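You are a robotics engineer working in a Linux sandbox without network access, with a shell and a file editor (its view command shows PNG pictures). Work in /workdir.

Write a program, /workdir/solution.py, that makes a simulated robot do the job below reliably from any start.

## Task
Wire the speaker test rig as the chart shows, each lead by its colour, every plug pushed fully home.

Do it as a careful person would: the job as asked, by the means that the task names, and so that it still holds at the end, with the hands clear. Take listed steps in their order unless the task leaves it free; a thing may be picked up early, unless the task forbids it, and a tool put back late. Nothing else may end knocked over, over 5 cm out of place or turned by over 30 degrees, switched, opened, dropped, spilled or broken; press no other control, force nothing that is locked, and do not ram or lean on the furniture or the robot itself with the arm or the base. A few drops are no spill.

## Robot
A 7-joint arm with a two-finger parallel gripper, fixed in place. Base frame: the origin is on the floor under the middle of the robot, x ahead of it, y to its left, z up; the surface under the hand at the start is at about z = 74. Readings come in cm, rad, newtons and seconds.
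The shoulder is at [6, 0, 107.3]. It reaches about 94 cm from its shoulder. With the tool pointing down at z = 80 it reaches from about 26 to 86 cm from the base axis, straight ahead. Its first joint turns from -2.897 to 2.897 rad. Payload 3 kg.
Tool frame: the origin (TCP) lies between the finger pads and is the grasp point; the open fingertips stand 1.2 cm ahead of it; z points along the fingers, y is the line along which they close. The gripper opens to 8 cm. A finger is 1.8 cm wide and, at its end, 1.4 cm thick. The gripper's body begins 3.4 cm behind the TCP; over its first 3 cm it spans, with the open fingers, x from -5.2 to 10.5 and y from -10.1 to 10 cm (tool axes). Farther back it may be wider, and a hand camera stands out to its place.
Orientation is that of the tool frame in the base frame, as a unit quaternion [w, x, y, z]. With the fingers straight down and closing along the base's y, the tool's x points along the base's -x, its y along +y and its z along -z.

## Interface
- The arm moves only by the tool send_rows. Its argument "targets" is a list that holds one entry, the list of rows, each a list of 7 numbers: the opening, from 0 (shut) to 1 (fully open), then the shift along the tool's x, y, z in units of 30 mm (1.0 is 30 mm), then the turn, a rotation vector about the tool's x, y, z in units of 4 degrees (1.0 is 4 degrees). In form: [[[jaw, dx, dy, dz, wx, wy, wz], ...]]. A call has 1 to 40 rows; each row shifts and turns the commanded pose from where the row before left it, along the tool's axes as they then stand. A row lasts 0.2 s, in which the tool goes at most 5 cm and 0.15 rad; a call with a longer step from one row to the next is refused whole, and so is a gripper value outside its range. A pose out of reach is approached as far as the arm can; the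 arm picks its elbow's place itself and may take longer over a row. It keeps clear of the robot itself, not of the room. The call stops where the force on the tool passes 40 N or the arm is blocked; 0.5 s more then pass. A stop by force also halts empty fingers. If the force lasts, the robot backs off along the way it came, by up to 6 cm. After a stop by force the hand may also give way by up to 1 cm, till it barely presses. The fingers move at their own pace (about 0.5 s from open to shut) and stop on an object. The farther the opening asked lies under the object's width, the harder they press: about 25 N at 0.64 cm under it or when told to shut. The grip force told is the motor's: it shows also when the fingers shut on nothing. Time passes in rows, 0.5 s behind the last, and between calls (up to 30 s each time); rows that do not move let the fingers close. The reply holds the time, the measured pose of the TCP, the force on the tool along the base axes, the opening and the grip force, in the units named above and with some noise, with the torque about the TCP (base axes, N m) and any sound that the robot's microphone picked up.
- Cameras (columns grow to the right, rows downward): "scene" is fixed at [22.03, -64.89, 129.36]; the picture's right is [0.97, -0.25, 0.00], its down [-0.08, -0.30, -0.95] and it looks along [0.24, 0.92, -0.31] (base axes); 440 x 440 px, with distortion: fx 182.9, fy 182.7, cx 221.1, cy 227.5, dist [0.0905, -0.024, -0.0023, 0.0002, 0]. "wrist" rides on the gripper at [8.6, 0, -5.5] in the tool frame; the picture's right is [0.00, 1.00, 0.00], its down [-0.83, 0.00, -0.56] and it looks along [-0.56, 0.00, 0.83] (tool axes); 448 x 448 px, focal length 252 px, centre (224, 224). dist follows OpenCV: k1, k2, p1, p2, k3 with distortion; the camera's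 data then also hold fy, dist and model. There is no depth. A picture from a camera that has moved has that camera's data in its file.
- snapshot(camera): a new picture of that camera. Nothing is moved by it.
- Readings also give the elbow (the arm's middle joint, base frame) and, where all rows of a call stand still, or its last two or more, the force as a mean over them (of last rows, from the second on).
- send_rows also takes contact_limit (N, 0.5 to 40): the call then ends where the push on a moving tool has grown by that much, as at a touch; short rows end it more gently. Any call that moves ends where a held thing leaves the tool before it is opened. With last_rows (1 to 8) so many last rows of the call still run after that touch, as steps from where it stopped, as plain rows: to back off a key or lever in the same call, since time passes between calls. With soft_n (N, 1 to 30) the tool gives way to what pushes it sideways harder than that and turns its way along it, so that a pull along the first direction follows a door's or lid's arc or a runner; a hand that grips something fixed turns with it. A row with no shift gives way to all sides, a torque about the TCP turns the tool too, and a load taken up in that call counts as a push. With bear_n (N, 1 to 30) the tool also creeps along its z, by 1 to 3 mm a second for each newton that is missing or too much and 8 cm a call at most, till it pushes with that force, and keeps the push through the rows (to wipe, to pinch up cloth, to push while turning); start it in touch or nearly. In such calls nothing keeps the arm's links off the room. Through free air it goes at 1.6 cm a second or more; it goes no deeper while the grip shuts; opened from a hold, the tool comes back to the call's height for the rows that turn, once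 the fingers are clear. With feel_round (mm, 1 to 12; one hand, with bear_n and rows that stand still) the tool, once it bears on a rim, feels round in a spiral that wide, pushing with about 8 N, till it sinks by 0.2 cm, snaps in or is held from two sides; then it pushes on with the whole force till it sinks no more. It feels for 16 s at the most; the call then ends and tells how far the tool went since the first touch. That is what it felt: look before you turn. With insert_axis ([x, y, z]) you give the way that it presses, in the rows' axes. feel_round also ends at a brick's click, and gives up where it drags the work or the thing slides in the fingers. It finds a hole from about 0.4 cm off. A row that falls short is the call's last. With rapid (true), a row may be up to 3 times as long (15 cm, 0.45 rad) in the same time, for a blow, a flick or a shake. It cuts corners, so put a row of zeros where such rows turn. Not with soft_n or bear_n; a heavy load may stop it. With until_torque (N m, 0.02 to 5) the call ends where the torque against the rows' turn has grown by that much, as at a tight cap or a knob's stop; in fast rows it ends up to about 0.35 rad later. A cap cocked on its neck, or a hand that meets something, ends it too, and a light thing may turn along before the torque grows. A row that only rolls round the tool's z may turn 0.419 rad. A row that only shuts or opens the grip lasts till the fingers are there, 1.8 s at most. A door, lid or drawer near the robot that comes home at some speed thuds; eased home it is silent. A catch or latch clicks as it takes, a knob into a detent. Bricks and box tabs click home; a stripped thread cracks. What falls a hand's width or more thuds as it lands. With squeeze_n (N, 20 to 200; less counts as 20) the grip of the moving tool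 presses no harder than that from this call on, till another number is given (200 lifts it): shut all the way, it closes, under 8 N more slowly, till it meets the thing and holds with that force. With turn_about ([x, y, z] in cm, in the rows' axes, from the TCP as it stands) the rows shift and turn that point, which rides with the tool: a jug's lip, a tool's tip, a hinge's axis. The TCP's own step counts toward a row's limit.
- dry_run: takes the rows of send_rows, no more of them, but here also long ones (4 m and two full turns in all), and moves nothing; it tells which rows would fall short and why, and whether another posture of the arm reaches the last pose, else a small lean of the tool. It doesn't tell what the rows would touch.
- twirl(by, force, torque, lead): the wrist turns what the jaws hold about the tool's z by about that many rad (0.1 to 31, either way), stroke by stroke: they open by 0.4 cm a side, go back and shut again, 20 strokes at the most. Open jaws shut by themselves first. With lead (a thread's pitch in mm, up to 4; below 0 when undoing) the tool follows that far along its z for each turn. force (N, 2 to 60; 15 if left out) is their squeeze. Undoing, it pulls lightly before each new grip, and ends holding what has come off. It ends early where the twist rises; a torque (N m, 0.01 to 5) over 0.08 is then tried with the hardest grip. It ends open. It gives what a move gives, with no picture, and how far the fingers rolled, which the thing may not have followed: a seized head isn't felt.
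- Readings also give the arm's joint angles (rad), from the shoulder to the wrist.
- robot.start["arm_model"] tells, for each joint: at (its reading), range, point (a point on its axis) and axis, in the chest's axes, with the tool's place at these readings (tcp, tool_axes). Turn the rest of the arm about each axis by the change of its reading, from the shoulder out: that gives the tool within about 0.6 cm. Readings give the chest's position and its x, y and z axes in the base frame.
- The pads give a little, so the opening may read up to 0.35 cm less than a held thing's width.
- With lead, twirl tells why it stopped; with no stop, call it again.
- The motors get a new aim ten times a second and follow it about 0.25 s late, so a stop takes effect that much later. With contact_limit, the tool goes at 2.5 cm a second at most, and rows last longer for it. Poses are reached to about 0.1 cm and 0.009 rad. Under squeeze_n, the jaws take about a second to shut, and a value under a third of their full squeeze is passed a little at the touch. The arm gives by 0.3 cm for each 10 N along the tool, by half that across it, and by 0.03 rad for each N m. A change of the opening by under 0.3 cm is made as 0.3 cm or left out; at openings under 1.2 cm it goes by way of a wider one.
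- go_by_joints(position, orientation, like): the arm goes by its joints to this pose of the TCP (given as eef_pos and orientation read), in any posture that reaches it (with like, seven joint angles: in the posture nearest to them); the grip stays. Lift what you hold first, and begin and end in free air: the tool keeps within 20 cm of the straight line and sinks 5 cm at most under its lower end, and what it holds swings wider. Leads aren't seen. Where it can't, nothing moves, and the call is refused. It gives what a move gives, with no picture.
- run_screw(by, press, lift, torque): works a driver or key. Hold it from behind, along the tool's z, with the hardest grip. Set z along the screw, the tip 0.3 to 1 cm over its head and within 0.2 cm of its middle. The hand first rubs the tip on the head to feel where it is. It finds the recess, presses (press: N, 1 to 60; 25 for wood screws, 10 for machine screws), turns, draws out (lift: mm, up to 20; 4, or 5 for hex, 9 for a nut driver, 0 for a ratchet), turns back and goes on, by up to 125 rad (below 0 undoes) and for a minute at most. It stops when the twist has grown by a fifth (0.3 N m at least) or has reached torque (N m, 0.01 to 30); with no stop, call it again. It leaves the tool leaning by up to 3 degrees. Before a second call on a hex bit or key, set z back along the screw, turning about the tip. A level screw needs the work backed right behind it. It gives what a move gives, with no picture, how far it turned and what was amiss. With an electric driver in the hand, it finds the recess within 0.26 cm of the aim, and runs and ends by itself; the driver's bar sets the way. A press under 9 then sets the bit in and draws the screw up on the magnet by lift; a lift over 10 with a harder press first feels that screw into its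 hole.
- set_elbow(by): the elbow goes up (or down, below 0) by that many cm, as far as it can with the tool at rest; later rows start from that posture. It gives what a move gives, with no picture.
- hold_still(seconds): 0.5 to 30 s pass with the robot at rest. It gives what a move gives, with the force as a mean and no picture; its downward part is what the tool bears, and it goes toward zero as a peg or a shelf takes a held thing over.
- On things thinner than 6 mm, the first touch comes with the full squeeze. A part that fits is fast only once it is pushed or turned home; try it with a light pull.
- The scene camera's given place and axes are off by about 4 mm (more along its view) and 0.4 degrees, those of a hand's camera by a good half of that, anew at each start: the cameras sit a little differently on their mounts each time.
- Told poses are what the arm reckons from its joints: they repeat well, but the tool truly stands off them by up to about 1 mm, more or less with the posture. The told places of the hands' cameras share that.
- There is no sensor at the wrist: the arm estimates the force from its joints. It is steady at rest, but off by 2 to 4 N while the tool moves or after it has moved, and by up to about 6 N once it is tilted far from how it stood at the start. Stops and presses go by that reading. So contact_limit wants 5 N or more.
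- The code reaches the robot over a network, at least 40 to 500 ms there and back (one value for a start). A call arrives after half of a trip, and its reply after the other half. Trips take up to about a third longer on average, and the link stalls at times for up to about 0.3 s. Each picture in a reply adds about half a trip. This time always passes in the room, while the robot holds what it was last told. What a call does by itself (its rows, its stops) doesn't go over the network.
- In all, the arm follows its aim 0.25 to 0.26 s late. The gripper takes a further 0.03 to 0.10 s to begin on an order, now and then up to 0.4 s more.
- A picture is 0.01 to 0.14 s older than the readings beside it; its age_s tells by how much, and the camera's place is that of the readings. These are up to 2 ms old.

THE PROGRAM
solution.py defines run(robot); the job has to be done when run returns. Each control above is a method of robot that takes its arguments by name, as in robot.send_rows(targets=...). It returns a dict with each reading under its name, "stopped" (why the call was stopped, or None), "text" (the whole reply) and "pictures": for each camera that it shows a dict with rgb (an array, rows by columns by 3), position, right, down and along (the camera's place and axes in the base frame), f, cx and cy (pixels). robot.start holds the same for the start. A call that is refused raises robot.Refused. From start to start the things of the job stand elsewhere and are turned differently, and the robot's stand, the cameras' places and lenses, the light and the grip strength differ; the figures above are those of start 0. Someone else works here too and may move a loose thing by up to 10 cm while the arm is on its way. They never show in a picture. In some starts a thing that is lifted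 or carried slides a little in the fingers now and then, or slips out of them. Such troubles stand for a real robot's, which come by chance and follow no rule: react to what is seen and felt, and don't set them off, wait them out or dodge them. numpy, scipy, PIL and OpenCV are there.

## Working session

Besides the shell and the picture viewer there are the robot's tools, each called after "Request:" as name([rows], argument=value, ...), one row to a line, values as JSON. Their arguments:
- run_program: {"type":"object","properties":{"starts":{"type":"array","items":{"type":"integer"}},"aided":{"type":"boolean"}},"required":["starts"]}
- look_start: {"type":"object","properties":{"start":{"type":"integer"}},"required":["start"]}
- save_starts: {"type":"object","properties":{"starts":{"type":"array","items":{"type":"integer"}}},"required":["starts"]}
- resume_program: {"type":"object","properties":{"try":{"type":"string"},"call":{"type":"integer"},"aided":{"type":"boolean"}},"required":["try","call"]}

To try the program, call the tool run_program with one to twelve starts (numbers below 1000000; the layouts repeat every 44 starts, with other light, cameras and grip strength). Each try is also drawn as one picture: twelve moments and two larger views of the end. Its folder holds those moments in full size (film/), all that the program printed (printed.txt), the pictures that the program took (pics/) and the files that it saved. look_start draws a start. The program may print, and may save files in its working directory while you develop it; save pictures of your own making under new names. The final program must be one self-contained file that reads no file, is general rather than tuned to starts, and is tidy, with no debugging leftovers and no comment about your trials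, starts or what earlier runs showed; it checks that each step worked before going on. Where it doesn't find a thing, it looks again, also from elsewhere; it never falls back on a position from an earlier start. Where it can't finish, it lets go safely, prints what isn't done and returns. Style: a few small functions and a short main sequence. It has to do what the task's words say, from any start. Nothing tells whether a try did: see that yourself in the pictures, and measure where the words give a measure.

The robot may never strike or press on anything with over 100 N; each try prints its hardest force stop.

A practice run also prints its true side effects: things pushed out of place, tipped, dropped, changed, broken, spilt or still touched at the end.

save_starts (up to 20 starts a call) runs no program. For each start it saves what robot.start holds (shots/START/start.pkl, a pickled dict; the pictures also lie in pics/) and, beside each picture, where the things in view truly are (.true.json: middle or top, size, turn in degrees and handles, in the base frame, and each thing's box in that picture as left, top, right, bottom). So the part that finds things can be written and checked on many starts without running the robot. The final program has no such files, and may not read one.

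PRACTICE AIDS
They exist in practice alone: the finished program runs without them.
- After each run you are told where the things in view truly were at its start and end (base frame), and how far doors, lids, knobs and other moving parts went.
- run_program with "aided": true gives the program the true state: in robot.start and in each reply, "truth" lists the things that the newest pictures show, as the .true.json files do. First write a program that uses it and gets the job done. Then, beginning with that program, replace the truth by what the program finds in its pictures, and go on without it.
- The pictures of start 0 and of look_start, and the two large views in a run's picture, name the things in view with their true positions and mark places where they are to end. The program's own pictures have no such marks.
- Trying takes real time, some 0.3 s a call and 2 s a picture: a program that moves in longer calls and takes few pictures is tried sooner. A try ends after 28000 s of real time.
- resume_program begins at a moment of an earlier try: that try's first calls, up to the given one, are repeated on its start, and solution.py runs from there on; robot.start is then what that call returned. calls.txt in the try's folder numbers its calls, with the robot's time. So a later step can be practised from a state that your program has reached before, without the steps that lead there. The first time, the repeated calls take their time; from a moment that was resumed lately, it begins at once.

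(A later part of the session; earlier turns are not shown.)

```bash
python3 -m py_compile ../solution.py && wc -l ../solution.py
E
chmod +x /workdir/tools/build.sh; /workdir/tools/build.sh
cat > /workdir/tools/dev.py <<'E'
import sys,time,os,glob; sys.path.insert(0,'/workdir/tools')
exec(open('/workdir/solution.py').read())
from mont import mont
def load(run):
    L=pickle.load(open(glob.glob(f'/workdir/runs/{run}*/log.pkl')[0],'rb')); e=[e for e in L if e['tag']=='rig'][0]
    return L,Placing(*e['rig']),e['fix']
def rot_of(r):
    w,x,y,z=r['orientation']; return Rotation.from_quat([x,y,z,w]).as_matrix()
BGR={'white':(255,255,255),'red':(0,0,255),'blue':(255,80,0),'yellow':(0,230,255),'green':(0,200,0)}
def truths(e,rig):
    out=[]
    for t in e['truth'] or []:
        if 'plug' in t['name']:
            c=t['name'].split()[0]; h=wrap(t['yaw']+90-rig.heading); m=rig.from_base(t['centre'])
            out.append((c,m+frame(h)[:,0]*(t['size'][2]/2-(1.4 if c=='green' else 3)-1.6),h,t['tilt']))
    return out
def upright(e): return e['pic']['rgb'][::-1,::-1,::-1].copy()
E
cd /workdir && cat > /tmp/t.py <<'E'
exec(open('tools/dev.py').read())
import json
ok=0
for st in range(48):
    S=pickle.load(open(f'shots/{st}/start.pkl','rb')); t0=time.time(); r=match_socket_row(View(S['pictures']['wrist'],np.zeros(6),Placing())); ok+=r is not None
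print(ok,time.time()-t0)
ims=[]
for run in ('010_start31','010_start9'):
    L,rig,fix=load(run)
    print(rig.origin,rig.heading,fix); adjust([e['pic'] for e in L if e['tag']=='cal'],rig)
    e=[e for e in L if e['tag']=='chart'][0]; print(chart_terminals(View(e['pic'],fix,rig)))
    for e in L:
        if e['tag']=='left':
            c,m,h,t=min(truths(e,rig),key=lambda t:distance(t[1],rig.from_base(e['r']['eef_pos'])))
            gap_at([Look(e['pic'],fix,rig)],c,int(np.abs(SOCKET_Y-m[1]).argmin()))
    ov=[e for e in L if e['tag']=='over']
    b=Bench(['white','red','white','red','blue','yellow','blue','yellow','green','green']); t0=time.time()
    b.update([Look(e['pic'],fix,rig) for e in ov[:3]]); print(time.time()-t0,[(p.colour,p.pose[:2].round(),round(p.score,1)) for p in b.loose])
    t0=time.time(); print(next_job(b),time.time()-t0)
    for k in (9,15,19):
        looks=[Look(e['pic'],fix,rig) for e in ov[k:k+2]]; im=cv2.resize(looks[0].rgb[...,::-1],None,fx=1.2,fy=1.2); top=np.zeros((538,538,3),np.uint8); y0=looks[0].place[1]-5
        for c in HUE:
            P=trace_cables(looks,c)
            for p in P:
                col=cv2.applyColorMap(np.uint8([[np.clip((p[2]-74)/5*255,0,255)]]),cv2.COLORMAP_JET)[0,0].tolist()
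                cv2.circle(top,(int(269-(p[1]-y0)*13),int(-p[0]*13+40)),2,col,-1)
        ims+=[im[::-1,::-1],top]
cv2.imwrite('v/a.png',mont(ims,4,0.75))
E
python3 /tmp/t.py
```

```text
992 ../solution.py
35 0.07384800910949707
[48.24414583 56.49099311  0.        ] 44.90952743087686 [-0.03008098 -0.06570158  0.39030936  0.00022917 -0.00100945 -0.00187551]
cal [48.223 56.492 44.91  -0.03  -0.085  0.37   0.    -0.    -0.002] 28 0.29
['white', 'red', 'white', 'red', 'blue', 'yellow', 'blue', 'yellow', 'green', 'green']
   gap 2 white 0.02 share 0.83 dy -0.02 roll 0 1
   gap 3 red 0.06 share 0.74 dy 0.01 roll 2 1
   gap 1 red 0.01 share 0.71 dy -0.00 roll 2 1
   gap 0 white 0.09 share 0.80 dy -0.00 roll 1 1
   gap 5 yellow 0.05 share 0.73 dy 0.02 roll 2 1
   gap 4 blue 0.09 share 0.67 dy -0.02 roll -3 1
   gap 6 blue 0.12 share 0.81 dy -0.04 roll -2 1
   gap 9 green -0.20 share 0.80 dy -0.02 roll -10 1
   gap 8 green -0.00 share 0.59 dy 0.02 roll 2 1
   gap 7 yellow -0.03 share 0.80 dy 0.04 roll 2 1
0.30278515815734863 [('white', array([-15., -22.]), np.float64(3.1)), ('white', array([-14., -15.]), np.float64(3.1)), ('red', array([-17.,  -3.]), np.float64(3.1)), ('red', array([-18., -10.]), np.float64(3.0)), ('blue', array([-16., -40.]), np.float64(3.1)), ('blue', array([-13., -47.]), np.float64(3.1)), ('yellow', array([ -9., -35.]), np.float64(3.2)), ('yellow', array([-10., -28.]), np.float64(3.2)), ('green', array([ -7., -54.]), np.float64(3.2)), ('green', array([ -3., -48.]), np.float64(3.0))]
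(Plug(colour='green', pose=array([ -6.97245684, -54.32501013,  74.61735161, -31.18068335,   1.65039904,   9.0428807 ]), score=np.float64(3.171520382768557)), 9) 0.032413482666015625
[58.86746482  1.11651883  0.        ] 0.006509470935532777 [-0.09621311 -0.1893587  -0.64291175 -0.00104435  0.00068261 -0.00464039]
cal [58.864  1.118  0.012 -0.094 -0.188 -0.645 -0.001  0.001 -0.005] 29 0.13
['white', 'red', 'white', 'red', 'blue', 'yellow', 'blue', 'yellow', 'green', 'green']
   gap 2 white -0.00 share 0.84 dy 0.01 roll -1 1
   gap 3 red 0.10 share 0.66 dy 0.06 roll 4 1
   gap 1 red 0.03 share 0.67 dy -0.03 roll -2 1
   gap 0 white 0.04 share 0.82 dy -0.03 roll -0 1
   gap 9 green 0.11 share 0.66 dy 0.04 roll 2 1
   gap 5 yellow 0.07 share 0.74 dy 0.07 roll 3 1
   gap 4 blue -0.01 share 0.72 dy -0.02 roll -2 1
   gap 7 yellow 0.06 share 0.67 dy 0.04 roll 3 1
   gap 6 blue 0.29 share 0.70 dy -0.04 roll -18 1
   gap 8 green 0.73 share 0.03 dy 0.00 roll -0 1
0.2820925712585449 [('white', array([ -5., -24.]), np.float64(3.2)), ('white', array([ -8., -17.]), np.float64(3.1)), ('red', array([-11.,  -7.]), np.float64(3.2)), ('red', array([-10.,   0.]), np.float64(3.2)), ('blue', array([-17., -47.]), np.float64(3.1)), ('blue', array([-19., -41.]), np.float64(3.1)), ('yellow', array([ -6., -38.]), np.float64(3.2)), ('yellow', array([ -9., -31.]), np.float64(3.2)), ('green', array([ -6., -50.]), np.float64(3.1)), ('green', array([ -7., -43.]), np.float64(3.0))]
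(Plug(colour='green', pose=array([ -5.60632358, -50.37345384,  74.64761084,  11.97757809,   1.71007795,  -2.05385698]), score=np.float64(3.1466888454234843)), 9) 0.04088330268859863
```

View /workdir/v/a.png

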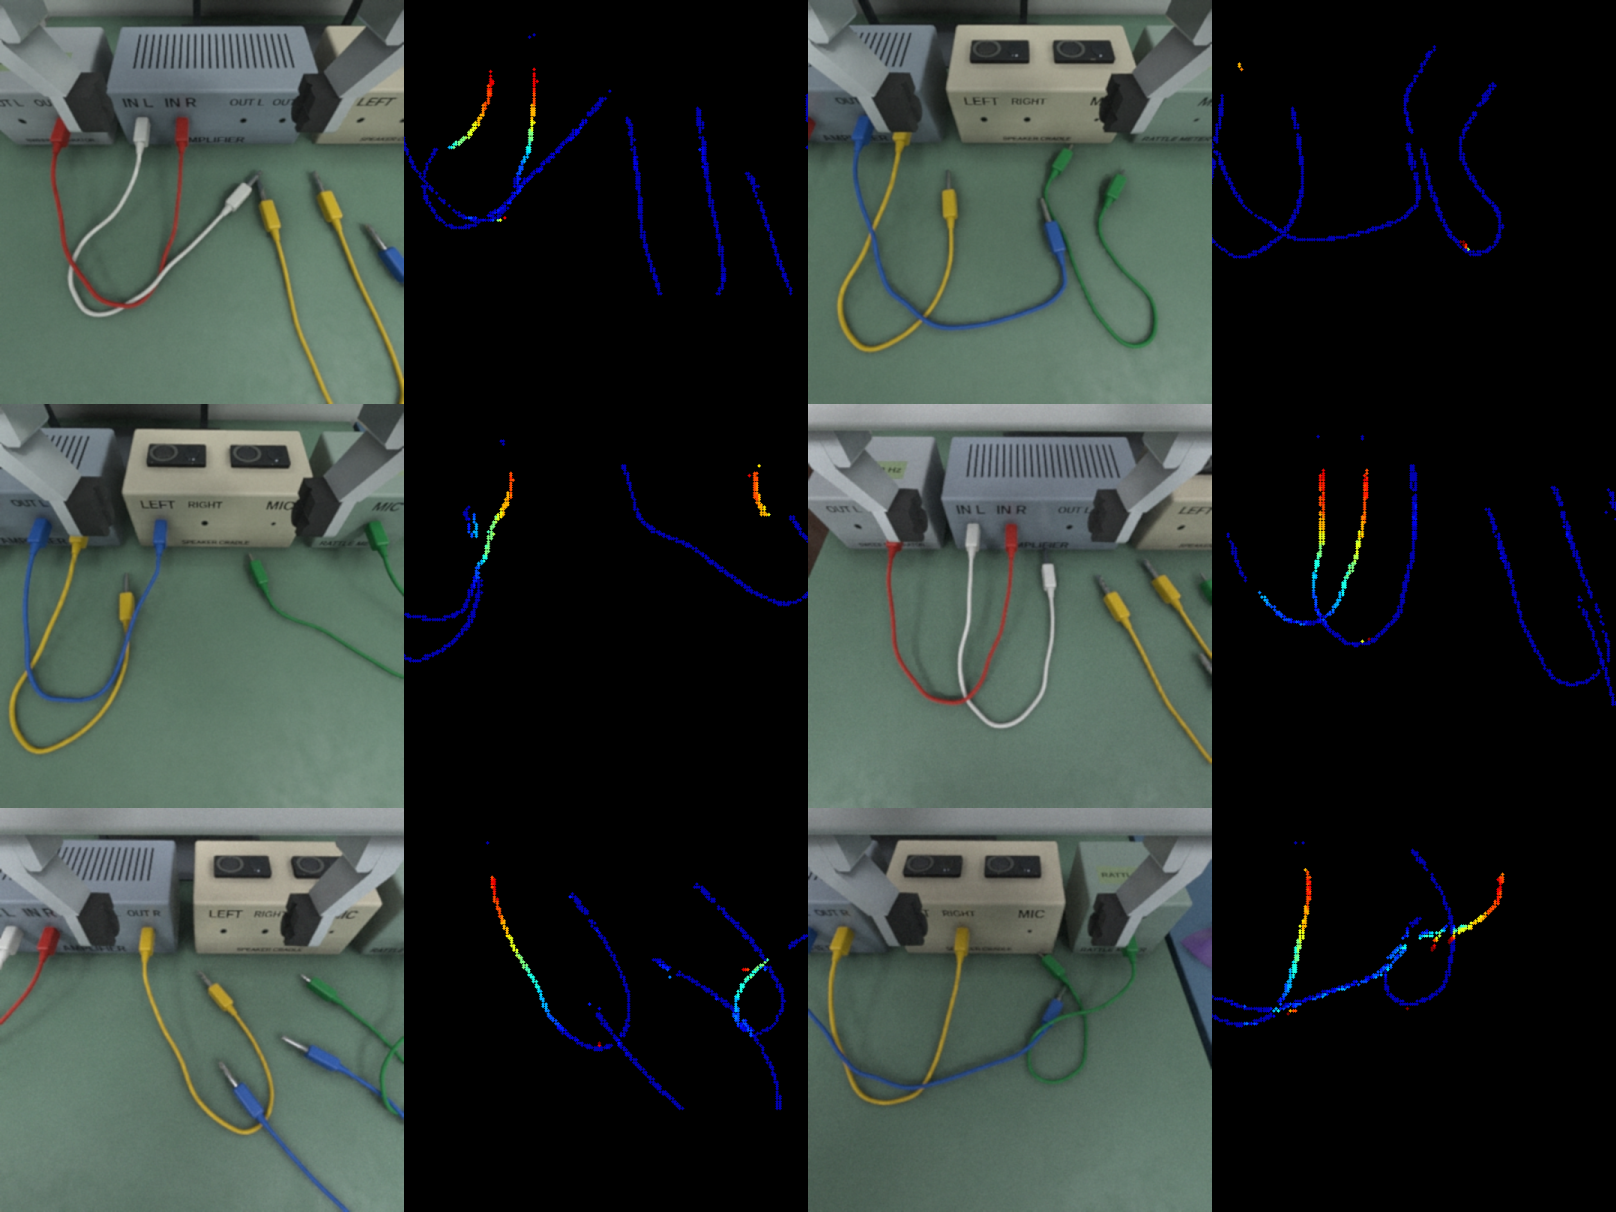

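Request:
run_program(starts=[0,13,26,36], aided=true)

```text
start 0: the program ran to its end; ended at 513 s after 368 calls; force stops 0; side effects: none; picture: runs/011_start0/film.png
truly, at the start (base frame, cm): white lead middle [39.8, 27.5, 74.3]; white plug middle [51.1, 33.7, 74.7], turned -48.0 degrees; red lead middle [30.5, 28.0, 74.3]; blue lead middle [61.6, 2.7, 74.4]; blue plug middle [66.1, 14.8, 74.7], turned -36.0 degrees; blue plug middle [71.7, 10.6, 74.7], turned -36.0 degrees; yellow lead middle [44.8, 16.6, 74.3]; yellow plug middle [54.2, 25.4, 74.7], turned -63.0 degrees; yellow plug middle [57.4, 19.2, 74.7], turned -63.0 degrees; green lead middle [67.8, 2.6, 74.3]; green plug middle [78.2, 8.8, 74.7], turned -75.0 degrees; green plug middle [79.8, 2.0, 74.7], turned -74.0 degrees
truly, at the end (base frame, cm): white lead middle [38.2, 34.7, 76.4]; red lead middle [39.6, 33.1, 76.4]; blue lead middle [56.0, 16.8, 76.5]; yellow lead middle [57.4, 15.4, 76.4]; yellow plug middle [71.6, 17.8, 78.5], turned -44.0 degrees; green lead middle [72.9, -0.5, 76.3]; green plug middle [76.7, 11.6, 78.5], turned -44.0 degrees; green plug middle [84.8, 3.5, 78.5], turned -45.0 degrees; purple cloth middle [96.5, -15.2, 75.4], its own corners [[84.6, -19.9, 75.2], [94.0, -26.0, 74.1], [107.1, -18.5, 74.1], [95.0, -1.1, 74.1]], 34% lying open
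rue_)
   above [ 0.01  0.02 -0.02 -1.09  0.28  2.68] 0.81
   shut short -0.02 opening 1.34 force 24.9
   held [  0.29   0.04  -0.96   0.2  -12.93  -0.1 ] 0.78 guess [  0.2    0.    -1.06   0.   -15.     0.  ] front -13.4
   hole [0.   0.04 0.1 ]
   truth centre [-0.05 -0.06  0.  ] 89 1
   feel [ 2.03  0.02 -0.02] stopped in row 3: it sank and bears again, or is held from two sides; the commanded pose is now the measured one
   push 29.0, last advance 0.05, to furthest 0.48
   depth [ 3.22  0.01 -0.1 ] None
   gap 3 red -0.06 share 0.82 dy 0.06 roll 1 1
== 65 red 1 [-13.1  -0.6  74.7  51.5  -0.   -7.3] (np.float64(0.0), array([-0.5 ,  0.  ,  0.94]), 51, 15, np.float64(3.0), True, np.True_)
   above [ 0.01  0.02 -0.02 -0.61  0.61  3.32] 0.75
   shut short 0.04 opening 1.34 force 25.1
   held [  0.33   0.03  -1.09   0.16 -16.26   0.03] 0.8 guess [  0.25   0.    -1.09   0.   -15.     0.  ] front -14.8
   hole [0.   0.03 0.11]
   truth centre [-0.1  -0.05  0.2 ] 90 1
   feel [1.92 0.02 0.03] stopped in row 3: it sank and bears again, or is held from two sides; the commanded pose is now the measured one
   push 26.6, last advance 0.08, to furthest 0.48
   depth [ 3.22 -0.   -0.09] None
   gap 1 red -0.10 share 0.82 dy 0.06 roll 2 1
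== 71 white 0 [ -3.9 -10.7  74.8 -33.3   0.9   3.3] (np.float64(0.82), array([-0.9 ,  0.  ,  0.98]), -23, 26, np.float64(2.6), True, np.True_)
   above [-0.01 -0.1  -0.01 -0.22 -0.98 -1.21] 0.79
   shut short 0.06 opening 1.39 force 25.1
   held [  0.31   0.02  -1.41  -0.   -26.51  -0.14] 0.76 guess [  0.51   0.    -1.44   0.   -26.     0.  ] front -26.5
   hole [0.   0.02 0.05]
   truth centre [ 0.05 -0.1   0.  ] 89 0
   feel [ 1.92 -0.06  0.04] stopped in row 3: it sank and bears again, or is held from two sides; the commanded pose is now the measured one
   push 27.8, last advance 0.02, to furthest 0.65
   depth [ 3.05 -0.02  0.01] None
   gap 0 white -0.20 share 0.80 dy 0.01 roll -1 1
   gap 0 white -0.08 share 0.75 dy 0.00 roll 0 3
   gap 1 red 0.03 share 0.76 dy -0.01 roll 3 3
   gap 2 white -0.02 share 0.77 dy -0.02 roll -1 3
   gap 3 red -0.02 share 0.71 dy -0.05 roll -13 3
   gap 4 blue -0.03 share 0.75 dy -0.05 roll -5 3
   gap 5 yellow -0.04 share 0.74 dy 0.01 roll 5 3
   gap 6 blue -0.07 share 0.72 dy -0.03 roll 1 3
   gap 7 yellow -0.06 share 0.70 dy -0.06 roll -3 3
   gap 8 green -0.06 share 0.67 dy -0.04 roll 6 3
   gap 9 green -0.03 share 0.48 dy -0.15 roll -9 3
All ten plugs are home.
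calls 367 pictures 71 time 509.4

start 13: the program ran to its end; ended at 4779 s after 6531 calls; force stops 0; side effects: none; picture: runs/011_start13/film.png
truly, at the start (base frame, cm): white lead middle [46.4, 0.0, 74.3]; white plug middle [58.5, -4.4, 74.7], turned -126.0 degrees; white plug middle [54.4, -10.1, 74.7], turned -126.0 degrees; red lead middle [31.8, -3.3, 74.1]; red plug middle [43.8, 1.3, 74.7], turned -85.0 degrees; red plug middle [44.4, -5.7, 74.7], turned -85.0 degrees; blue lead middle [42.2, -33.5, 74.3]; blue plug middle [54.6, -29.9, 74.7], turned -90.0 degrees; blue plug middle [54.6, -36.9, 74.7], turned -90.0 degrees; yellow lead middle [39.3, -14.8, 74.3]; yellow plug middle [52.0, -17.0, 74.7], turned -116.0 degrees; yellow plug middle [48.9, -23.3, 74.7], turned -116.0 degrees; green lead middle [40.7, -43.1, 74.3]; green plug middle [52.8, -43.4, 74.7], turned -108.0 degrees
truly, at the end (base frame, cm): white lead middle [51.3, 3.9, 76.5]; white plug middle [63.2, 11.0, 78.5], turned -90.0 degrees; white plug middle [63.2, -3.0, 78.5], turned -90.0 degrees; red lead middle [51.4, 0.1, 76.3]; red plug middle [63.2, 6.0, 78.5], turned -90.0 degrees; green lead middle [41.7, -45.6, 74.3]
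force 0.0
== 1743 green 8 [-13.7 -62.4  74.8 -13.    2.3   0.2] (np.float64(1.26), array([-0.9 , -0.  ,  1.37]), -13, 20, np.float64(2.3), True, np.False_)
   above [ 0.03  0.06 -0.01 -2.92 -0.34 -2.46] 0.59
   shut short 2.40 opening 0.00 force 0.0
== 1747 green 8 [-13.5 -62.5  74.7 -13.2   1.4  -0.6] (np.float64(1.48), array([-0.9 ,  0.  ,  1.42]), -28, 26, np.float64(3.5), True, np.True_)
   above [-0.05  0.07 -0.01 -4.   -0.83 -1.63] 0.65
   shut short 2.30 opening 0.00 force 0.0
== 1751 green 8 [-13.5 -62.5  74.7 -13.1   1.8  -0.3] (np.float64(1.06), array([-1.3 , -0.  ,  1.33]), -28, 15, np.float64(3.5), True, np.True_)
   above [-0.05  0.08 -0.01 -2.78 -0.56 -2.48] 0.67
   shut short 2.32 opening 0.00 force 0.1
== 1755 green 8 [-13.7 -62.5  74.8 -12.4   2.3  -0.4] (np.float64(1.42), array([-0.9 , -0.2 ,  1.37]), -12, 20, np.float64(2.3), True, np.False_)
   above [ 0.    0.05 -0.01 -3.99 -0.35 -3.75] 0.66
   shut short 2.28 opening 0.00 force 0.1
== 1759 green 8 [-13.6 -62.4  74.8 -13.    2.3   0.2] (np.float64(1.19), array([-0.5 , -0.  ,  1.42]), -28, 26, np.float64(3.5), True, np.True_)
   above [-0.09  0.16 -0.01 -3.89 -0.86 -1.99] 0.61
   shut short 2.16 opening 0.00 force 0.1
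== 1763 green 8 [-13.8 -62.4  74.8 -13.    2.1  -0.1] (np.float64(1.38), array([-0.9 , -0.  ,  1.33]), -13, 15, np.float64(3.0), True, np.False_)
   above [ 0.15 -0.02 -0.   -3.99 -0.07 -4.63] 0.71
   shut short 2.28 opening 0.00 force 0.1
== 1767 green 8 [-13.7 -62.4  74.7 -12.8   3.6  -1.6] (np.float64(0.73), array([-0.9 ,  0.  ,  1.38]), -13, 20, np.float64(3.0), True, np.True_)
   above [ 0.02  0.04 -0.01 -1.85 -0.47 -3.92] 0.68
   shut short 2.30 opening 0.00 force 0.1
== 1771 green 8 [-13.5 -62.5  74.8 -13.4   1.4  -0.1] (np.float64(1.59), array([-1.3 , -0.2 ,  1.33]), -13, 15, np.float64(2.3), True, np.False_)
   above [-0.14  0.06 -0.01 -2.45 -0.04 -4.79] 0.69
   shut short 2.38 opening 0.00 force 0.1
   gap 0 white 0.14 share 0.73 dy -0.02 roll 1 3
   gap 1 red 0.15 share 0.72 dy 0.00 roll 9 3
   gap 2 white 0.07 share 0.81 dy -0.01 roll -2 3
   gap 3 red 0.06 share 0.79 dy 0.02 roll 5 3
   gap 4 blue 0.13 share 0.74 dy 0.00 roll 6 3
   gap 5 yellow 0.15 share 0.79 dy 0.00 roll -2 3
   gap 6 blue 0.12 share 0.78 dy -0.02 roll -0 3
   gap 7 yellow 0.17 share 0.74 dy 0.02 roll 9 3
   gap 8 green 0.75 share 0.01 dy 0.03 roll -2 3
   gap 9 green 0.71 share 0.00 dy 0.00 roll -1 3
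Not done: empty sockets: [8, 9]; not surely home: []
calls 6530 pictures 1668 time 4773.6

start 26: the program ran to its end; ended at 1268 s after 1553 calls; force stops 0; side effects: none; picture: runs/011_start26/film.png
truly, at the start (base frame, cm): white lead middle [39.5, -5.2, 74.3]; white plug middle [50.0, 2.2, 74.7], turned -70.0 degrees; white plug middle [52.4, -4.4, 74.7], turned -70.0 degrees; red lead middle [39.0, 13.4, 74.3]; red plug middle [51.1, 18.0, 74.7], turned -85.0 degrees; red plug middle [51.7, 11.0, 74.7], turned -85.0 degrees; blue lead middle [36.0, -23.0, 74.4]; blue plug middle [48.6, -24.6, 74.7], turned -110.0 degrees; blue plug middle [46.5, -30.2, 74.7], turned -111.0 degrees; yellow lead middle [34.2, -20.7, 74.5]; yellow plug middle [44.1, -12.3, 74.7], turned -62.0 degrees; yellow plug middle [46.7, -18.8, 74.7], turned -69.0 degrees; green lead middle [43.8, -40.4, 74.3]; green plug middle [55.7, -38.1, 74.7], turned -96.0 degrees; green plug middle [55.0, -45.1, 74.7], turned -96.0 degrees
truly, at the end (base frame, cm): white lead middle [46.4, 7.8, 76.4]; white plug middle [58.1, 16.0, 78.5], turned -90.0 degrees; white plug middle [58.2, 2.0, 78.5], turned -90.0 degrees; red lead middle [46.5, 5.8, 76.4]; red plug middle [58.2, 11.0, 78.5], turned -90.0 degrees; red plug middle [58.2, -2.5, 78.5], turned -90.0 degrees; yellow plug middle [51.6, -11.9, 74.8], turned 0.0 degrees
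7 [ -8.3 -27.9  74.9 180.8   4.3  -2.5] None
== 528 yellow 7 [ -8.3 -27.9  74.9 180.8   4.6  -2.9] None
== 531 yellow 7 [ -8.3 -27.9  74.9 180.9   4.1  -2.8] None
== 534 yellow 7 [ -8.4 -27.9  74.9 180.8   4.   -2.7] None
== 537 yellow 7 [ -8.3 -27.9  74.9 180.6   4.7  -2.9] None
== 540 yellow 7 [ -8.3 -27.9  74.9 180.8   4.5  -2.3] None
== 543 yellow 7 [ -8.6 -27.9  74.9 180.2   3.9  -2.8] None
== 546 yellow 7 [ -8.3 -27.9  74.9 180.6   4.1  -3.8] None
== 549 yellow 7 [ -8.3 -27.9  74.9 180.8   4.5  -3.3] None
== 552 yellow 7 [ -8.3 -27.9  74.9 180.9   4.2  -2.7] None
== 555 yellow 7 [ -8.3 -27.9  74.9 180.8   4.4  -2.7] None
== 558 yellow 7 [ -8.3 -27.9  74.9 181.    4.2  -3. ] None
== 561 yellow 7 [ -8.3 -27.9  74.9 181.    4.5  -2.4] None
== 564 yellow 7 [ -8.3 -27.9  74.9 180.8   4.2  -2.9] None
== 567 yellow 7 [ -8.4 -27.9  74.9 180.7   4.7  -2.5] None
== 570 yellow 7 [ -8.3 -27.9  75.  180.9   4.3  -3. ] None
== 573 yellow 7 [ -8.3 -27.9  74.9 180.9   4.1  -2.8] None
== 576 yellow 7 [ -8.3 -27.9  74.9 181.2   4.5  -3.4] None
== 579 yellow 7 [ -8.3 -27.9  74.9 180.9   4.5  -2.7] None
== 582 yellow 7 [ -8.4 -27.9  74.9 180.5   4.4  -2.9] None
== 585 yellow 7 [ -8.4 -27.9  74.9 180.8   4.7  -3. ] None
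== 588 yellow 7 [ -8.4 -27.9  74.9 180.6   4.8  -3.2] None
== 591 yellow 7 [ -8.3 -27.9  74.9 180.8   4.6  -2.6] None
== 594 yellow 7 [ -8.3 -27.9  74.9 180.9   4.4  -2.8] None
== 597 yellow 7 [ -8.3 -27.9  74.9 180.9   4.3  -2.8] None
== 600 yellow 7 [ -8.3 -27.9  74.9 180.9   4.   -3. ] None
== 603 yellow 7 [ -8.3 -27.9  74.9 181.2   4.4  -3.2] None
== 606 yellow 7 [ -8.3 -27.9  74.9 180.9   4.3  -2.4] None
== 609 yellow 7 [ -8.3 -27.9  74.9 180.9   4.9  -2.7] None
== 612 yellow 7 [ -8.3 -27.9  74.9 181.2   4.9  -2.8] None
== 615 yellow 7 [ -8.3 -27.9  74.9 181.    4.9  -2.5] None
== 618 yellow 7 [ -8.3 -27.9  74.9 180.7   4.5  -2.3] None
== 621 yellow 7 [ -8.3 -27.9  74.9 180.7   4.1  -2.8] None
   gap 0 white 0.15 share 0.77 dy 0.05 roll -0 3
   gap 1 red 0.12 share 0.77 dy 0.05 roll -0 3
   gap 2 white 0.04 share 0.80 dy 0.04 roll 0 3
   gap 3 red 0.01 share 0.77 dy 0.03 roll 6 3
   gap 4 blue 0.04 share 0.79 dy 0.04 roll 0 3
   gap 5 yellow 0.10 share 0.77 dy 0.08 roll 2 3
   gap 6 blue 0.00 share 0.72 dy 0.06 roll 1 3
   gap 7 yellow 1.17 share 0.05 dy -0.00 roll 0 3
   gap 8 green 0.07 share 0.75 dy 0.02 roll 4 3
   gap 9 green 0.01 share 0.51 dy -0.03 roll -9 3
Not done: empty sockets: [7]; not surely home: []
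calls 1552 pictures 448 time 1264.3

start 36: the program ran to its end; ended at 669 s after 522 calls; force stops 1, the hardest at 60 N; side effects: none; picture: runs/011_start36/film.png
truly, at the start (base frame, cm): white lead middle [35.7, 18.7, 74.3]; white plug middle [44.0, 28.6, 74.7], turned -54.0 degrees; white plug middle [47.8, 22.9, 74.7], turned -58.0 degrees; red lead middle [26.0, 22.8, 74.3]; red plug middle [29.8, 35.3, 74.7], turned -25.0 degrees; red plug middle [34.8, 31.7, 74.7], turned -32.0 degrees; blue lead middle [58.7, 4.4, 74.3]; blue plug middle [66.9, 14.3, 74.7], turned -55.0 degrees; blue plug middle [70.9, 8.5, 74.7], turned -55.0 degrees; yellow lead middle [47.2, 19.8, 74.3]; yellow plug middle [52.9, 31.4, 74.7], turned -42.0 degrees; yellow plug middle [58.1, 26.7, 74.7], turned -42.0 degrees; green lead middle [68.5, -9.1, 74.3]; green plug middle [77.1, -0.6, 74.7], turned -62.0 degrees; green plug middle [80.3, -6.8, 74.7], turned -62.0 degrees
truly, at the end (base frame, cm): white lead middle [36.9, 35.6, 76.4]; white plug middle [40.4, 48.9, 78.5], turned -45.0 degrees; white plug middle [50.3, 39.0, 78.5], turned -45.0 degrees; red lead middle [40.3, 32.3, 76.3]; red plug middle [44.0, 45.4, 78.5], turned -45.0 degrees; red plug middle [53.5, 35.8, 78.5], turned -45.0 degrees; blue lead middle [53.6, 19.7, 76.8]; blue plug middle [58.4, 30.9, 78.5], turned -46.0 degrees; blue plug middle [68.0, 21.3, 78.5], turned -45.0 degrees; yellow lead middle [58.1, 14.6, 76.4]; yellow plug middle [61.7, 27.7, 78.5], turned -45.0 degrees; yellow plug middle [71.6, 17.8, 78.5], turned -45.0 degrees; green lead middle [72.9, -0.5, 76.3]; green plug middle [76.6, 11.6, 78.4], turned -45.0 degrees; green plug middle [84.8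, 3.4, 78.5], turned -45.0 degrees
in row 5: the force on the tool changed by as much as was asked; the commanded pos
   shut short 2.98 opening 0.00 force 0.1
== 92 yellow 5 [ -5.6 -22.3  74.8  44.1   0.   -7.4] (np.float64(3.16), array([-9.96,  0.29,  0.69]), 38, 20, 2.2, False, np.False_)
   above [-0.03 -0.02 -0.01 -1.4  -1.    1.05] 0.64
   [436] stop in ['move', 'creep', 'take', 'work_on']: stopped in row 10: the force on the tool changed by as much as was asked; the commanded po
   shut short 0.00 opening 0.23 force 37.2
   not plugged: None 0.23
   put down at [ -8.6 -30.3   0. ]
   [450] stop in ['move', 'look_from', 'look_down', 'plug_in_loose_ends']: stopped in row 3: the force on the tool passed its limit at 60 N (the readings are from af
== 96 yellow 5 [ -8.8 -27.5  74.8  35.4   0.1  -9. ] (np.float64(0.14), array([-0.5 , -0.  ,  0.91]), 25, 15, np.float64(3.3), True, np.True_)
   above [-0.02 -0.06 -0.01 -0.71 -0.38 -0.49] 0.75
   shut short 0.22 opening 1.30 force 37.1
   held [  0.52  -0.1   -1.55  -0.1  -13.67   0.19] 0.83 guess [  0.19   0.    -1.23   0.   -15.     0.  ] front -14.2
   hole [0.   0.   0.01]
   truth centre [-0.24  0.14  0.3 ] 89 -1
   feel [1.49 0.01 0.09] stopped in row 3: it sank and bears again, or is held from two sides; the commanded pose is now the measured one
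   push 30.1, last advance 0.01, to furthest 0.47
   depth [ 3.23 -0.02 -0.07] None
   gap 5 yellow 0.07 share 0.75 dy 0.04 roll 4 1
   gap 0 white 0.04 share 0.78 dy -0.01 roll 1 3
   gap 1 red 0.08 share 0.77 dy 0.01 roll 2 3
   gap 2 white 0.10 share 0.83 dy -0.01 roll -4 3
   gap 3 red 0.06 share 0.74 dy -0.03 roll 8 3
   gap 4 blue 0.10 share 0.78 dy 0.02 roll -1 3
   gap 5 yellow 0.03 share 0.75 dy 0.02 roll 3 3
   gap 6 blue 0.09 share 0.72 dy 0.04 roll 2 3
   gap 7 yellow 0.06 share 0.79 dy 0.01 roll 3 3
   gap 8 green 0.59 share 0.75 dy -0.00 roll 4 3
   gap 9 green 0.01 share 0.51 dy -0.07 roll -7 3
   push 29.3, last advance 0.02, to furthest 1.06
   gap 0 white 0.06 share 0.77 dy -0.02 roll -0 3
   gap 1 red 0.07 share 0.77 dy -0.02 roll -1 3
   gap 2 white 0.09 share 0.81 dy -0.02 roll -1 3
   gap 3 red 0.07 share 0.75 dy -0.01 roll 7 3
   gap 4 blue 0.14 share 0.77 dy 0.02 roll -0 3
   gap 5 yellow 0.04 share 0.77 dy 0.03 roll 3 3
   gap 6 blue 0.12 share 0.74 dy 0.05 roll -2 3
   gap 7 yellow 0.08 share 0.79 dy 0.02 roll 1 3
   gap 8 green 0.14 share 0.72 dy -0.02 roll 6 3
   gap 9 green 0.04 share 0.50 dy -0.05 roll -7 3
All ten plugs are home.
calls 521 pictures 97 time 666.2
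```

```bash
cd /workdir; cat > tools/pr.sh <<'E'
#!/bin/bash
# compact printed log
sed -e 's/np\.float64(\([^)]*\))/\1/g; s/np\.\(True\|False\)_/\1/g; s/array(//g; s/stopped in row [0-9]*: //; s/; the commanded.*//; s/it sank and bears again, or is held from two sides/sank/; s/the force on the tool changed by as much as was asked/contact/; s/  */ /g' /workdir/runs/$1*/printed.txt
E
chmod +x tools/pr.sh; tools/pr.sh 011_start13 | grep -v "truth\|hole\|above\|push\|depth" | head -64; echo; tools/pr.sh 011_start26 | grep -v "truth\|hole\|above\|push\|depth\|gap\|feel" | head -50
```

```text
cal [63.886 11.213 0.043 -0.039 -0.193 0.416 0.002 0.002 -0.001] 29 0.17
== 14 yellow 5 [-12.9 -27.6 74.7 -26.2 0.3 -0.5] (0.0, [-0.5 , 0. , 0.91]), -26, 15, 3.0, True, True)
 shut short -0.07 opening 1.32 force 38.8
 held [ 0.65 0.15 -1.17 0.07 -14.57 0. ] 0.83 guess [ 0.36 -0. -0.97 0. -15. 0. ] front -15.1
 feel [ 2. -0.03 0. ] sank
 gap 5 yellow 0.06 share 0.72 dy 0.04 roll 3 1
== 20 yellow 7 [-15.3 -36.6 74.7 -62.9 1.3 6.5] (0.0, [-0.5, -0. , 0.9]), -63, 15, 3.0, True, True)
 shut short -0.03 opening 1.30 force 39.1
 held [ 0.44 0.17 -1.08 0.01 -15.05 0.04] 0.78 guess [ 0.25 0. -0.97 0. -15. 0. ] front -15.5
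 feel [ 2.02 -0.05 -0.06] sank
 gap 7 yellow 0.18 share 0.75 dy -0.09 roll -4 1
== 26 red 1 [-21.1 -9.8 74.7 5.1 1.1 -0.4] (0.18, [-0.5 , -0. , 1.35]), 5, 15, 3.0, True, True)
 shut short -0.03 opening 1.30 force 39.0
 held [ 0.43 0.18 -1.57 -0.26 -13.91 0.15] 0.82 guess [ 0.17 0. -1.42 0. -15. 0. ] front -14.4
 feel [ 1.93 0.05 -0.02] sank
 gap 1 red 0.09 share 0.72 dy 0.05 roll 4 1
== 32 white 0 [ -6.2 -14.9 74.7 -35.9 0.3 4.7] (0.18, [-0.5 , 0. , 0.95]), -26, 20, 3.3, True, True)
 shut short 0.04 opening 1.30 force 39.1
 held [ 0.26 0.14 -1.23 0.01 -18.73 0.08] 0.83 guess [ 0.09 -0. -1.09 0. -20. 0. ] front -18.7
 feel [ 1.9 -0.02 0.05] sank
 gap 0 white 0.08 share 0.81 dy -0.03 roll -1 1
== 38 white 2 [-10. -20.5 74.7 -45.8 -0.3 4.9] (0.0, [-0.5 , -0. , 0.92]), -46, 15, 3.0, True, True)
 shut short -0.01 opening 1.32 force 38.6
 held [ 0.38 0.14 -1.04 0.01 -14.22 0.03] 0.79 guess [ 0.2 -0. -1. 0. -15. 0. ] front -14.7
 feel [ 1.98 -0.03 0.04] sank
 gap 2 white 0.05 share 0.82 dy -0.01 roll 0 1
== 44 red 3 [-20. -17.9 74.7 -47.8 -0.7 7. ] (0.0, [-0.5 , -0. , 0.93]), -48, 15, 3.0, True, True)
 shut short -0.03 opening 1.32 force 38.6
 held [ 0.52 0.14 -1.12 -0.07 -13.48 0.01] 0.79 guess [ 0.22 -0. -0.98 0. -15. 0. ] front -14.0
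 feel [ 2.1 0.06 -0.08] sank
 gap 3 red 0.16 share 0.79 dy -0.03 roll -3 1
== 50 blue 4 [-10.3 -41. 74.6 2. 1.2 -6.4] (4.39, [-0.9 , -0. , 0.97]), -18, 15, 3.7, True, False)
 shut short 0.09 opening 1.30 force 38.8
 not plugged: None 1.3
 put down at [-10.3 -37. 0. ]
== 54 green 9 [-13.4 -61.1 74.6 -18.6 0.8 -5.6] (0.0, [-0.5, -0. , 1.1]), -19, 28, 3.0, True, True)
 [265] stop in ['move', 'creep', 'take', 'work_on']: contact
 shut short 0.24 opening 0.20 force 39.0
 not plugged: None 0.2
 put down at [-13.4 -61.1 -18.6]
 [279] stop in ['move', 'creep', 'put_down', 'work_on']: contact
== 58 blue 4 [-10. -36.8 74.7 3.3 1.5 0.2] (0.0, [-0.5 , 0. , 0.93]), 3, 15, 3.0, True, True)
 shut short -0.00 opening 1.30 force 39.1
 held [ 0.39 0.17 -1.06 0.06 -13.99 -0.1 ] 0.81 guess [ 0.21 0. -1.02 0. -15. 0. ] front -14.5
 feel [1.95 0. 0.02] sank
 gap 4 blue 0.02 share 0.71 dy 0.01 roll 4 1
== 75 blue 6 [ -9.6 -47.7 74.7 -43.3 0.4 2. ] (0.28, [-0.5 , -0.2 , 0.91]), -43, 15, 2.3, True, True)
 [363] stop in ['move', 'creep', 'take', 'work_on']: contact
 shut short -0.10 opening 1.30 force 39.1
 held [ 2.27 0.08 -1.17 -0.07 -12.64 0.03] 0.74 guess [ 2.01 -0. -1.19 0. -15. 0. ] front -13.1
 feel [ 1.88 -0.09 -0.06] sank
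 gap 6 blue 0.18 share 0.78 dy 0.02 roll 5 1
== 105 green 9 [-11.3 -61.5 74.8 -35.5 -0.4 2.4] (0.18, [-0.5 , -0. , 1.46]), -35, 28, 3.0, True, True)
 [476] stop in ['move', 'creep', 'take', 'work_on']: contact
 shut short -0.47 opening 0.00 force 30.3
== 133 green 9 [-11.3 -61.5 74.7 -35.1 0.4 2.7] (0.19, [-0.5 , -0. , 1.45]), -35, 28, 3.0, True, True)
 [575] stop in ['move', 'creep', 'take', 'work_on']: contact
 shut short -0.41 opening 0.00 force 28.6
== 161 green 9 [-11.3 -61.5 74.7 -35.1 0.4 3.9] (0.35, [-0.9 , 0. , 1.45]), -35, 28, 3.0, True, True)
 [675] stop in ['move', 'creep', 'take', 'work_on']: contact
 shut short -0.43 opening 0.00 force 28.8
== 189 green 9 [-11.3 -61.5 74.8 -34.9 0.9 3.4] (0.41, [-0.5 , -0.2 , 1.44]), -25, 28, 2.6, True, True)
 [774] stop in ['move', 'creep', 'take', 'work_on']: contact
 shut short -0.56 opening 0.00 force 30.1

cal [58.891 16.101 -0.058 -0.17 -0.144 0.145 0. 0.004 -0.004] 29 0.09
== 14 green 9 [ -4. -61.1 74.6 -6.6 0.2 -7.2] (0.0, [-0.5 , -0. , 0.98]), -7, 15, 3.0, True, True)
 [40] stop in ['move', 'creep', 'take', 'work_on']: contact
 shut short 1.14 opening 0.00 force 0.0
== 18 red 1 [-8.9 1.9 74.7 4.1 1.4 -1.1] (0.0, [-0.5, -0. , 0.9]), 4, 15, 3.0, True, True)
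 shut short 0.03 opening 1.32 force 41.4
 held [ 0.35 0.14 -1.12 -0.31 -14.29 0.15] 0.8 guess [ 0.17 -0. -1.01 0. -15. 0. ] front -14.8
== 27 white 0 [ -9.9 -14.1 74.8 19.4 1.7 -0.3] (0.0, [-0.5, 0. , 0.9]), 19, 15, 3.0, True, True)
 shut short 0.08 opening 1.30 force 40.6
 held [ 0.22 0.11 -1.13 -0.04 -10.21 0.09] 0.78 guess [ 0.2 0. -1.07 0. -15. 0. ] front -10.7
== 33 white 2 [ -7.1 -19.6 74.7 -35.8 -0. 2.9] (0.0, [-0.5 , 0. , 0.91]), -36, 15, 3.0, True, True)
 shut short 0.01 opening 1.32 force 41.5
 held [ 0.29 0.11 -1.02 -0.08 -13.51 0.06] 0.78 guess [ 0.19 0. -1. 0. -15. 0. ] front -13.5
== 39 red 3 [-4.5 -6.3 74.7 18.4 2.4 1. ] (1.68, [-5.96, -0. , 0.67]), 18, 8, 2.2, False, True)
 shut short 0.02 opening 0.25 force 41.0
 not plugged: None 0.25
 put down at [-8.5 -9.3 0. ]
== 43 yellow 5 [-15.7 -28.7 74.7 28.5 0.2 -1.4] (0.0, [-0.5 , -0. , 0.91]), 28, 15, 3.0, True, True)
 shut short 0.03 opening 1.31 force 41.2
 held [ 0.45 0.12 -1.17 0. -14.02 0.11] 0.82 guess [ 0.29 -0. -1.07 0. -15. 0. ] front -14.5
== 49 blue 4 [-11.3 -40.3 74.7 -20.8 0.1 -1.7] (0.0, [-0.5 , -0. , 0.91]), -21, 15, 3.0, True, True)
 shut short 0.02 opening 1.31 force 40.6
 held [ 0.52 0.14 -1.18 -0.04 -13.61 0.08] 0.8 guess [ 0.23 0. -1.04 0. -15. 0. ] front -14.1
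== 55 blue 6 [-13. -45.5 74.7 -52.4 0.4 6.3] (0.0, [-0.5 , -0. , 0.91]), -52, 15, 3.0, True, True)
 shut short 0.03 opening 1.31 force 40.4
 held [ 0.36 0.15 -1.06 -0.12 -14.13 0.15] 0.76 guess [ 0.18 -0. -1.01 0. -15. 0. ] front -14.6
== 64 yellow 7 [ -4.2 -31. 74.7 -42.5 -0.7 5.7] (3.12, [-0.2 , 0.2 , 1.41]), -13, 20, 3.6, True, False)
 shut short -0.00 opening 1.32 force 41.2
 not plugged: None 1.32
 put down at [-10.2 -33. -25. ]
== 68 red 3 [-8.1 -9.6 74.7 -2.4 1.2 -2.6] (0.55, [-0.5 , -0. , 0.91]), -2, 15, 3.0, True, True)
 shut short 0.15 opening 1.31 force 41.1
 held [ 0.58 0.1 -1.27 -0.19 -14.81 0.09] 0.84 guess [ 0.27 0. -1.16 0. -15. 0. ] front -15.3
== 77 yellow 7 [ -8.4 -27.7 74.9 3.5 -0.4 -8.9] (3.07, [-7.44, -0. , 4.13]), -14, 20, 2.2, False, False)
 shut short 0.07 opening 0.23 force 40.7
 not plugged: None 0.23
 put down at [-13.4 -21.7 0. ]
 [352] stop in ['move', 'creep', 'put_down', 'work_on']: contact
== 81 green 8 [ -3.3 -54.1 74.7 -7. 1.7 0.8] (0.16, [-0.5 , 0. , 1.04]), -7, 26, 3.0, True, True)
 shut short 0.09 opening 1.31 force 40.9
 held [ 0.4 0.11 -1.66 -0.01 -35.39 0.02] 0.79 guess [ 0.2 0. -1.36 0. -26. 0. ] front -25.9
== 87 green 9 [ -4. -61.6 74.6 -6.4 1.3 -6. ] (0.08, [-0.5 , -0. , 1.04]), -6, 20, 3.0, True, True)
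 [403] stop in ['move', 'creep', 'take', 'work_on']: contact
 shut short 1.16 opening 0.00 force 0.0
== 94 green 9 [ -3.9 -62.3 74.6 -10.1 1.1 -3.9] (0.1, [-0.5 , 0. , 1.01]), -10, 20, 3.0, True, True)
 [431] stop in ['move', 'creep', 'take', 'work_on']: contact
 shut short 1.13 opening 0.00 force 0.1
== 98 yellow 7 [ -9.3 -27.8 74.7 178.6 0.3 -4.4] None
== 101 green 9 [ -3.8 -62.6 74.6 -14.8 0.7 -6. ] (0.31, [-0.5 , 0. , 1.07]), -5, 26, 3.3, True, True)
 [456] stop in ['move', 'creep', 'take', 'work_on']: contact
```

```bash
cd /workdir && tools/pr.sh 011_start36 | grep -v "truth\|hole\|above\|push\|gap . [a-z]* .* 3$" | cut -c1-150
```

```text
cal [41.021 49.355 44.998 -0.058 -0.153 -0.362 -0. 0.001 0.002] 29 0.08
== 14 red 1 [-18.9 -2.4 74.8 20.4 0.2 2.6] (0.0, [-0.5 , -0. , 0.91]), 20, 15, 3.0, True, True)
 shut short -0.00 opening 1.30 force 37.0
 held [ 0.54 -0.11 -1.25 -0.06 -13.84 0.05] 0.83 guess [ 0.23 -0. -1.01 0. -15. 0. ] front -14.3
 feel [ 1.95 0.02 -0.04] sank
 depth [ 3.18 0.01 -0.08] None
 gap 1 red 0.08 share 0.71 dy 0.07 roll 4 1
== 20 white 0 [-13.7 -16.8 74.8 -9.3 0.7 -6.9] (0.0, [-0.5 , 0. , 0.91]), -9, 15, 3.0, True, True)
 shut short 0.03 opening 1.30 force 37.2
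 held [ 0.26 -0.1 -1.13 -0.02 -14.08 0.06] 0.7 guess [ 0.16 -0. -1.01 0. -15. 0. ] front -14.6
 feel [ 1.87 -0.02 0.03] sank
 depth [ 3.02 -0.02 -0.01] None
 gap 0 white 0.02 share 0.79 dy 0.01 roll 0 1
== 26 red 3 [-11.1 -13. 74.8 -34.6 -0.1 2.8] (0.0, [-0.5 , -0. , 0.91]), -35, 15, 3.0, True, True)
 shut short -0.02 opening 1.32 force 36.6
 held [ 0.46 -0.09 -1.08 -0.01 -14.38 0.07] 0.79 guess [ 0.27 0. -0.94 0. -15. 0. ] front -14.9
 feel [ 2.09 -0. -0.05] sank
 depth [ 3.18 0.01 -0.06] None
 gap 3 red 0.01 share 0.74 dy 0.05 roll 4 1
== 32 white 2 [-14.6 -23.1 74.8 -33.1 -0.3 1.9] (0.12, [-0.9 , -0. , 0.92]), -33, 15, 3.0, True, True)
 shut short 0.09 opening 1.32 force 37.5
 held [ 0.95 -0.09 -1.18 0. -14.66 -0.02] 0.45 guess [ 0.55 -0. -1.19 0. -15. 0. ] front -15.2
 feel [ 1.77 -0.02 -0. ] sank
 depth [2.81 0.01 0.03] None
 gap 2 white 0.06 share 0.82 dy 0.01 roll -1 1
== 38 blue 6 [ -8.7 -50. 74.7 -11.1 1.1 -4. ] (0.0, [-0.5, -0. , 0.9]), -11, 15, 3.0, True, True)
 shut short -0.04 opening 1.32 force 37.4
 held [ 0.51 -0.12 -1.08 -0.08 -14.11 0.01] 0.75 guess [ 0.31 -0. -0.99 0. -15. 0. ] front -14.6
 feel [ 2.11 -0.05 -0.07] sank
 depth [ 3.15 -0.05 -0.05] None
 gap 6 blue 0.17 share 0.66 dy 0.04 roll 5 1
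== 44 blue 4 [ -6.5 -42.5 74.7 -54.1 0.4 8.4] (1.66, [-8.2 , -0.38, 0.66]), -47, 8, 2.2, False, True)
 shut short 0.02 opening 0.29 force 37.2
 not plugged: None 0.29
 put down at [ -8.5 -44.5 0. ]
== 48 green 8 [-10. -60.9 74.7 -17.7 1.1 -0.6] (0.0, [-0.5 , -0. , 0.92]), -18, 15, 3.0, True, True)
 shut short 0.07 opening 1.30 force 36.1
 held [ 0.38 -0.06 -1.18 -0.07 -11.1 -0.04] 0.73 guess [ 0.2 -0. -1.08 0. -15. 0. ] front -11.6
 feel [ 1.12 -0.02 -0.01] sank
 depth [ 1.16 -0.05 0.01] None
 gap 8 green 0.79 share 0.74 dy -0.02 roll -0 1
== 54 green 9 [-11.7 -67.4 74.7 -38.9 2. 6. ] (0.0, [-0.5 , -0. , 0.89]), -39, 15, 3.0, True, True)
 shut short 0.06 opening 1.30 force 36.9
 held [ 0.34 -0.13 -1.07 -0.24 -13.22 0.11] 0.77 guess [ 0.24 0. -1.04 0. -15. 0. ] front -13.7
 feel [ 1.11 -0.08 0. ] sank
 depth [ 1.53 -0.1 -0.02] None
 gap 9 green 0.07 share 0.66 dy -0.07 roll -3 1
== 60 blue 4 [ -6.1 -42. 74.7 -64.5 0.4 9.4] (1.68, [-8.83, -0.23, 0.69]), -61, 8, 2.2, False, True)
 shut short 0.03 opening 0.29 force 37.1
 not plugged: None 0.29
 put down at [-11.1 -44. 0. ]
== 64 blue 4 [ -7.6 -40.7 74.7 -48.6 -0.2 7.3] (1.59, [-7.01, 0.01, 0.66]), -46, 8, 2.2, False, True)
 shut short 0.02 opening 0.24 force 37.0
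 not plugged: None 0.24
 put down at [ -8.6 -44.7 0. ]
== 68 yellow 7 [ -4.9 -28.2 74.7 3.4 2.4 2.1] (0.0, [-0.5 , 0. , 0.89]), 3, 15, 3.0, True, True)
 shut short -0.00 opening 1.32 force 36.9
 held [ 0.37 -0.09 -1.06 -0.08 -13.94 0.07] 0.79 guess [ 0.2 0. -0.98 0. -15. 0. ] front -14.9
 feel [ 2.07 -0.03 -0.03] sank
 depth [ 3.08 -0.04 -0.05] None
 gap 7 yellow 0.04 share 0.70 dy 0.01 roll 3 1
== 74 blue 4 [ -7.3 -42.6 74.7 -59.7 1.7 7.5] (2.02, [-7.95, 0.11, 0.75]), -61, 20, 2.2, False, True)
 shut short 0.01 opening 0.24 force 37.1
 not plugged: None 0.24
 put down at [ -8.3 -34.6 0. ]
== 78 blue 4 [ -8.2 -35.4 74.7 -8.6 0.7 4. ] (0.43, [-0.5 , -0. , 0.99]), -24, 26, 2.8, True, True)
 shut short -0.10 opening 1.33 force 36.8
 held [ 0.18 -0.06 -1.02 -0.01 -24.92 0.03] 0.81 guess [ -0.05 0. -0.99 0. -26. 0. ] front -27.4
 feel [ 2.12 -0. -0.04] sank
 depth [ 3.12 0. -0.03] None
 gap 4 blue 0.02 share 0.75 dy -0.07 roll -6 1
== 84 yellow 5 [ -5.6 -22.3 74.7 43.9 0. -7. ] (5.36, [-0.5 , -0. , 0.92]), 14, 15, 4.3, True, False)
 [404] stop in ['move', 'creep', 'take', 'work_on']: contact
 shut short 3.41 opening 0.00 force 0.0
== 88 yellow 5 [ -5.7 -22.3 74.8 43.8 0.3 -8.1] (4.85, [-0.9 , 0.2 , 1.36]), 24, 15, 3.0, True, False)
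 [420] stop in ['move', 'creep', 'take', 'work_on']: contact
 shut short 2.98 opening 0.00 force 0.1
== 92 yellow 5 [ -5.6 -22.3 74.8 44.1 0. -7.4] (3.16, [-9.96, 0.29, 0.69]), 38, 20, 2.2, False, False)
 [436] stop in ['move', 'creep', 'take', 'work_on']: contact
 shut short 0.00 opening 0.23 force 37.2
 not plugged: None 0.23
 put down at [ -8.6 -30.3 0. ]
 [450] stop in ['move', 'look_from', 'look_down', 'plug_in_loose_ends']: the force on the tool passed its limit at 60 N (the readings are from af
== 96 yellow 5 [ -8.8 -27.5 74.8 35.4 0.1 -9. ] (0.14, [-0.5 , -0. , 0.91]), 25, 15, 3.3, True, True)
 shut short 0.22 opening 1.30 force 37.1
 held [ 0.52 -0.1 -1.55 -0.1 -13.67 0.19] 0.83 guess [ 0.19 0. -1.23 0. -15. 0. ] front -14.2
 feel [1.49 0.01 0.09] sank
 depth [ 3.23 -0.02 -0.07] None
 gap 5 yellow 0.07 share 0.75 dy 0.04 roll 4 1
All ten plugs are home.
calls 521 pictures 97 time 666.2
```

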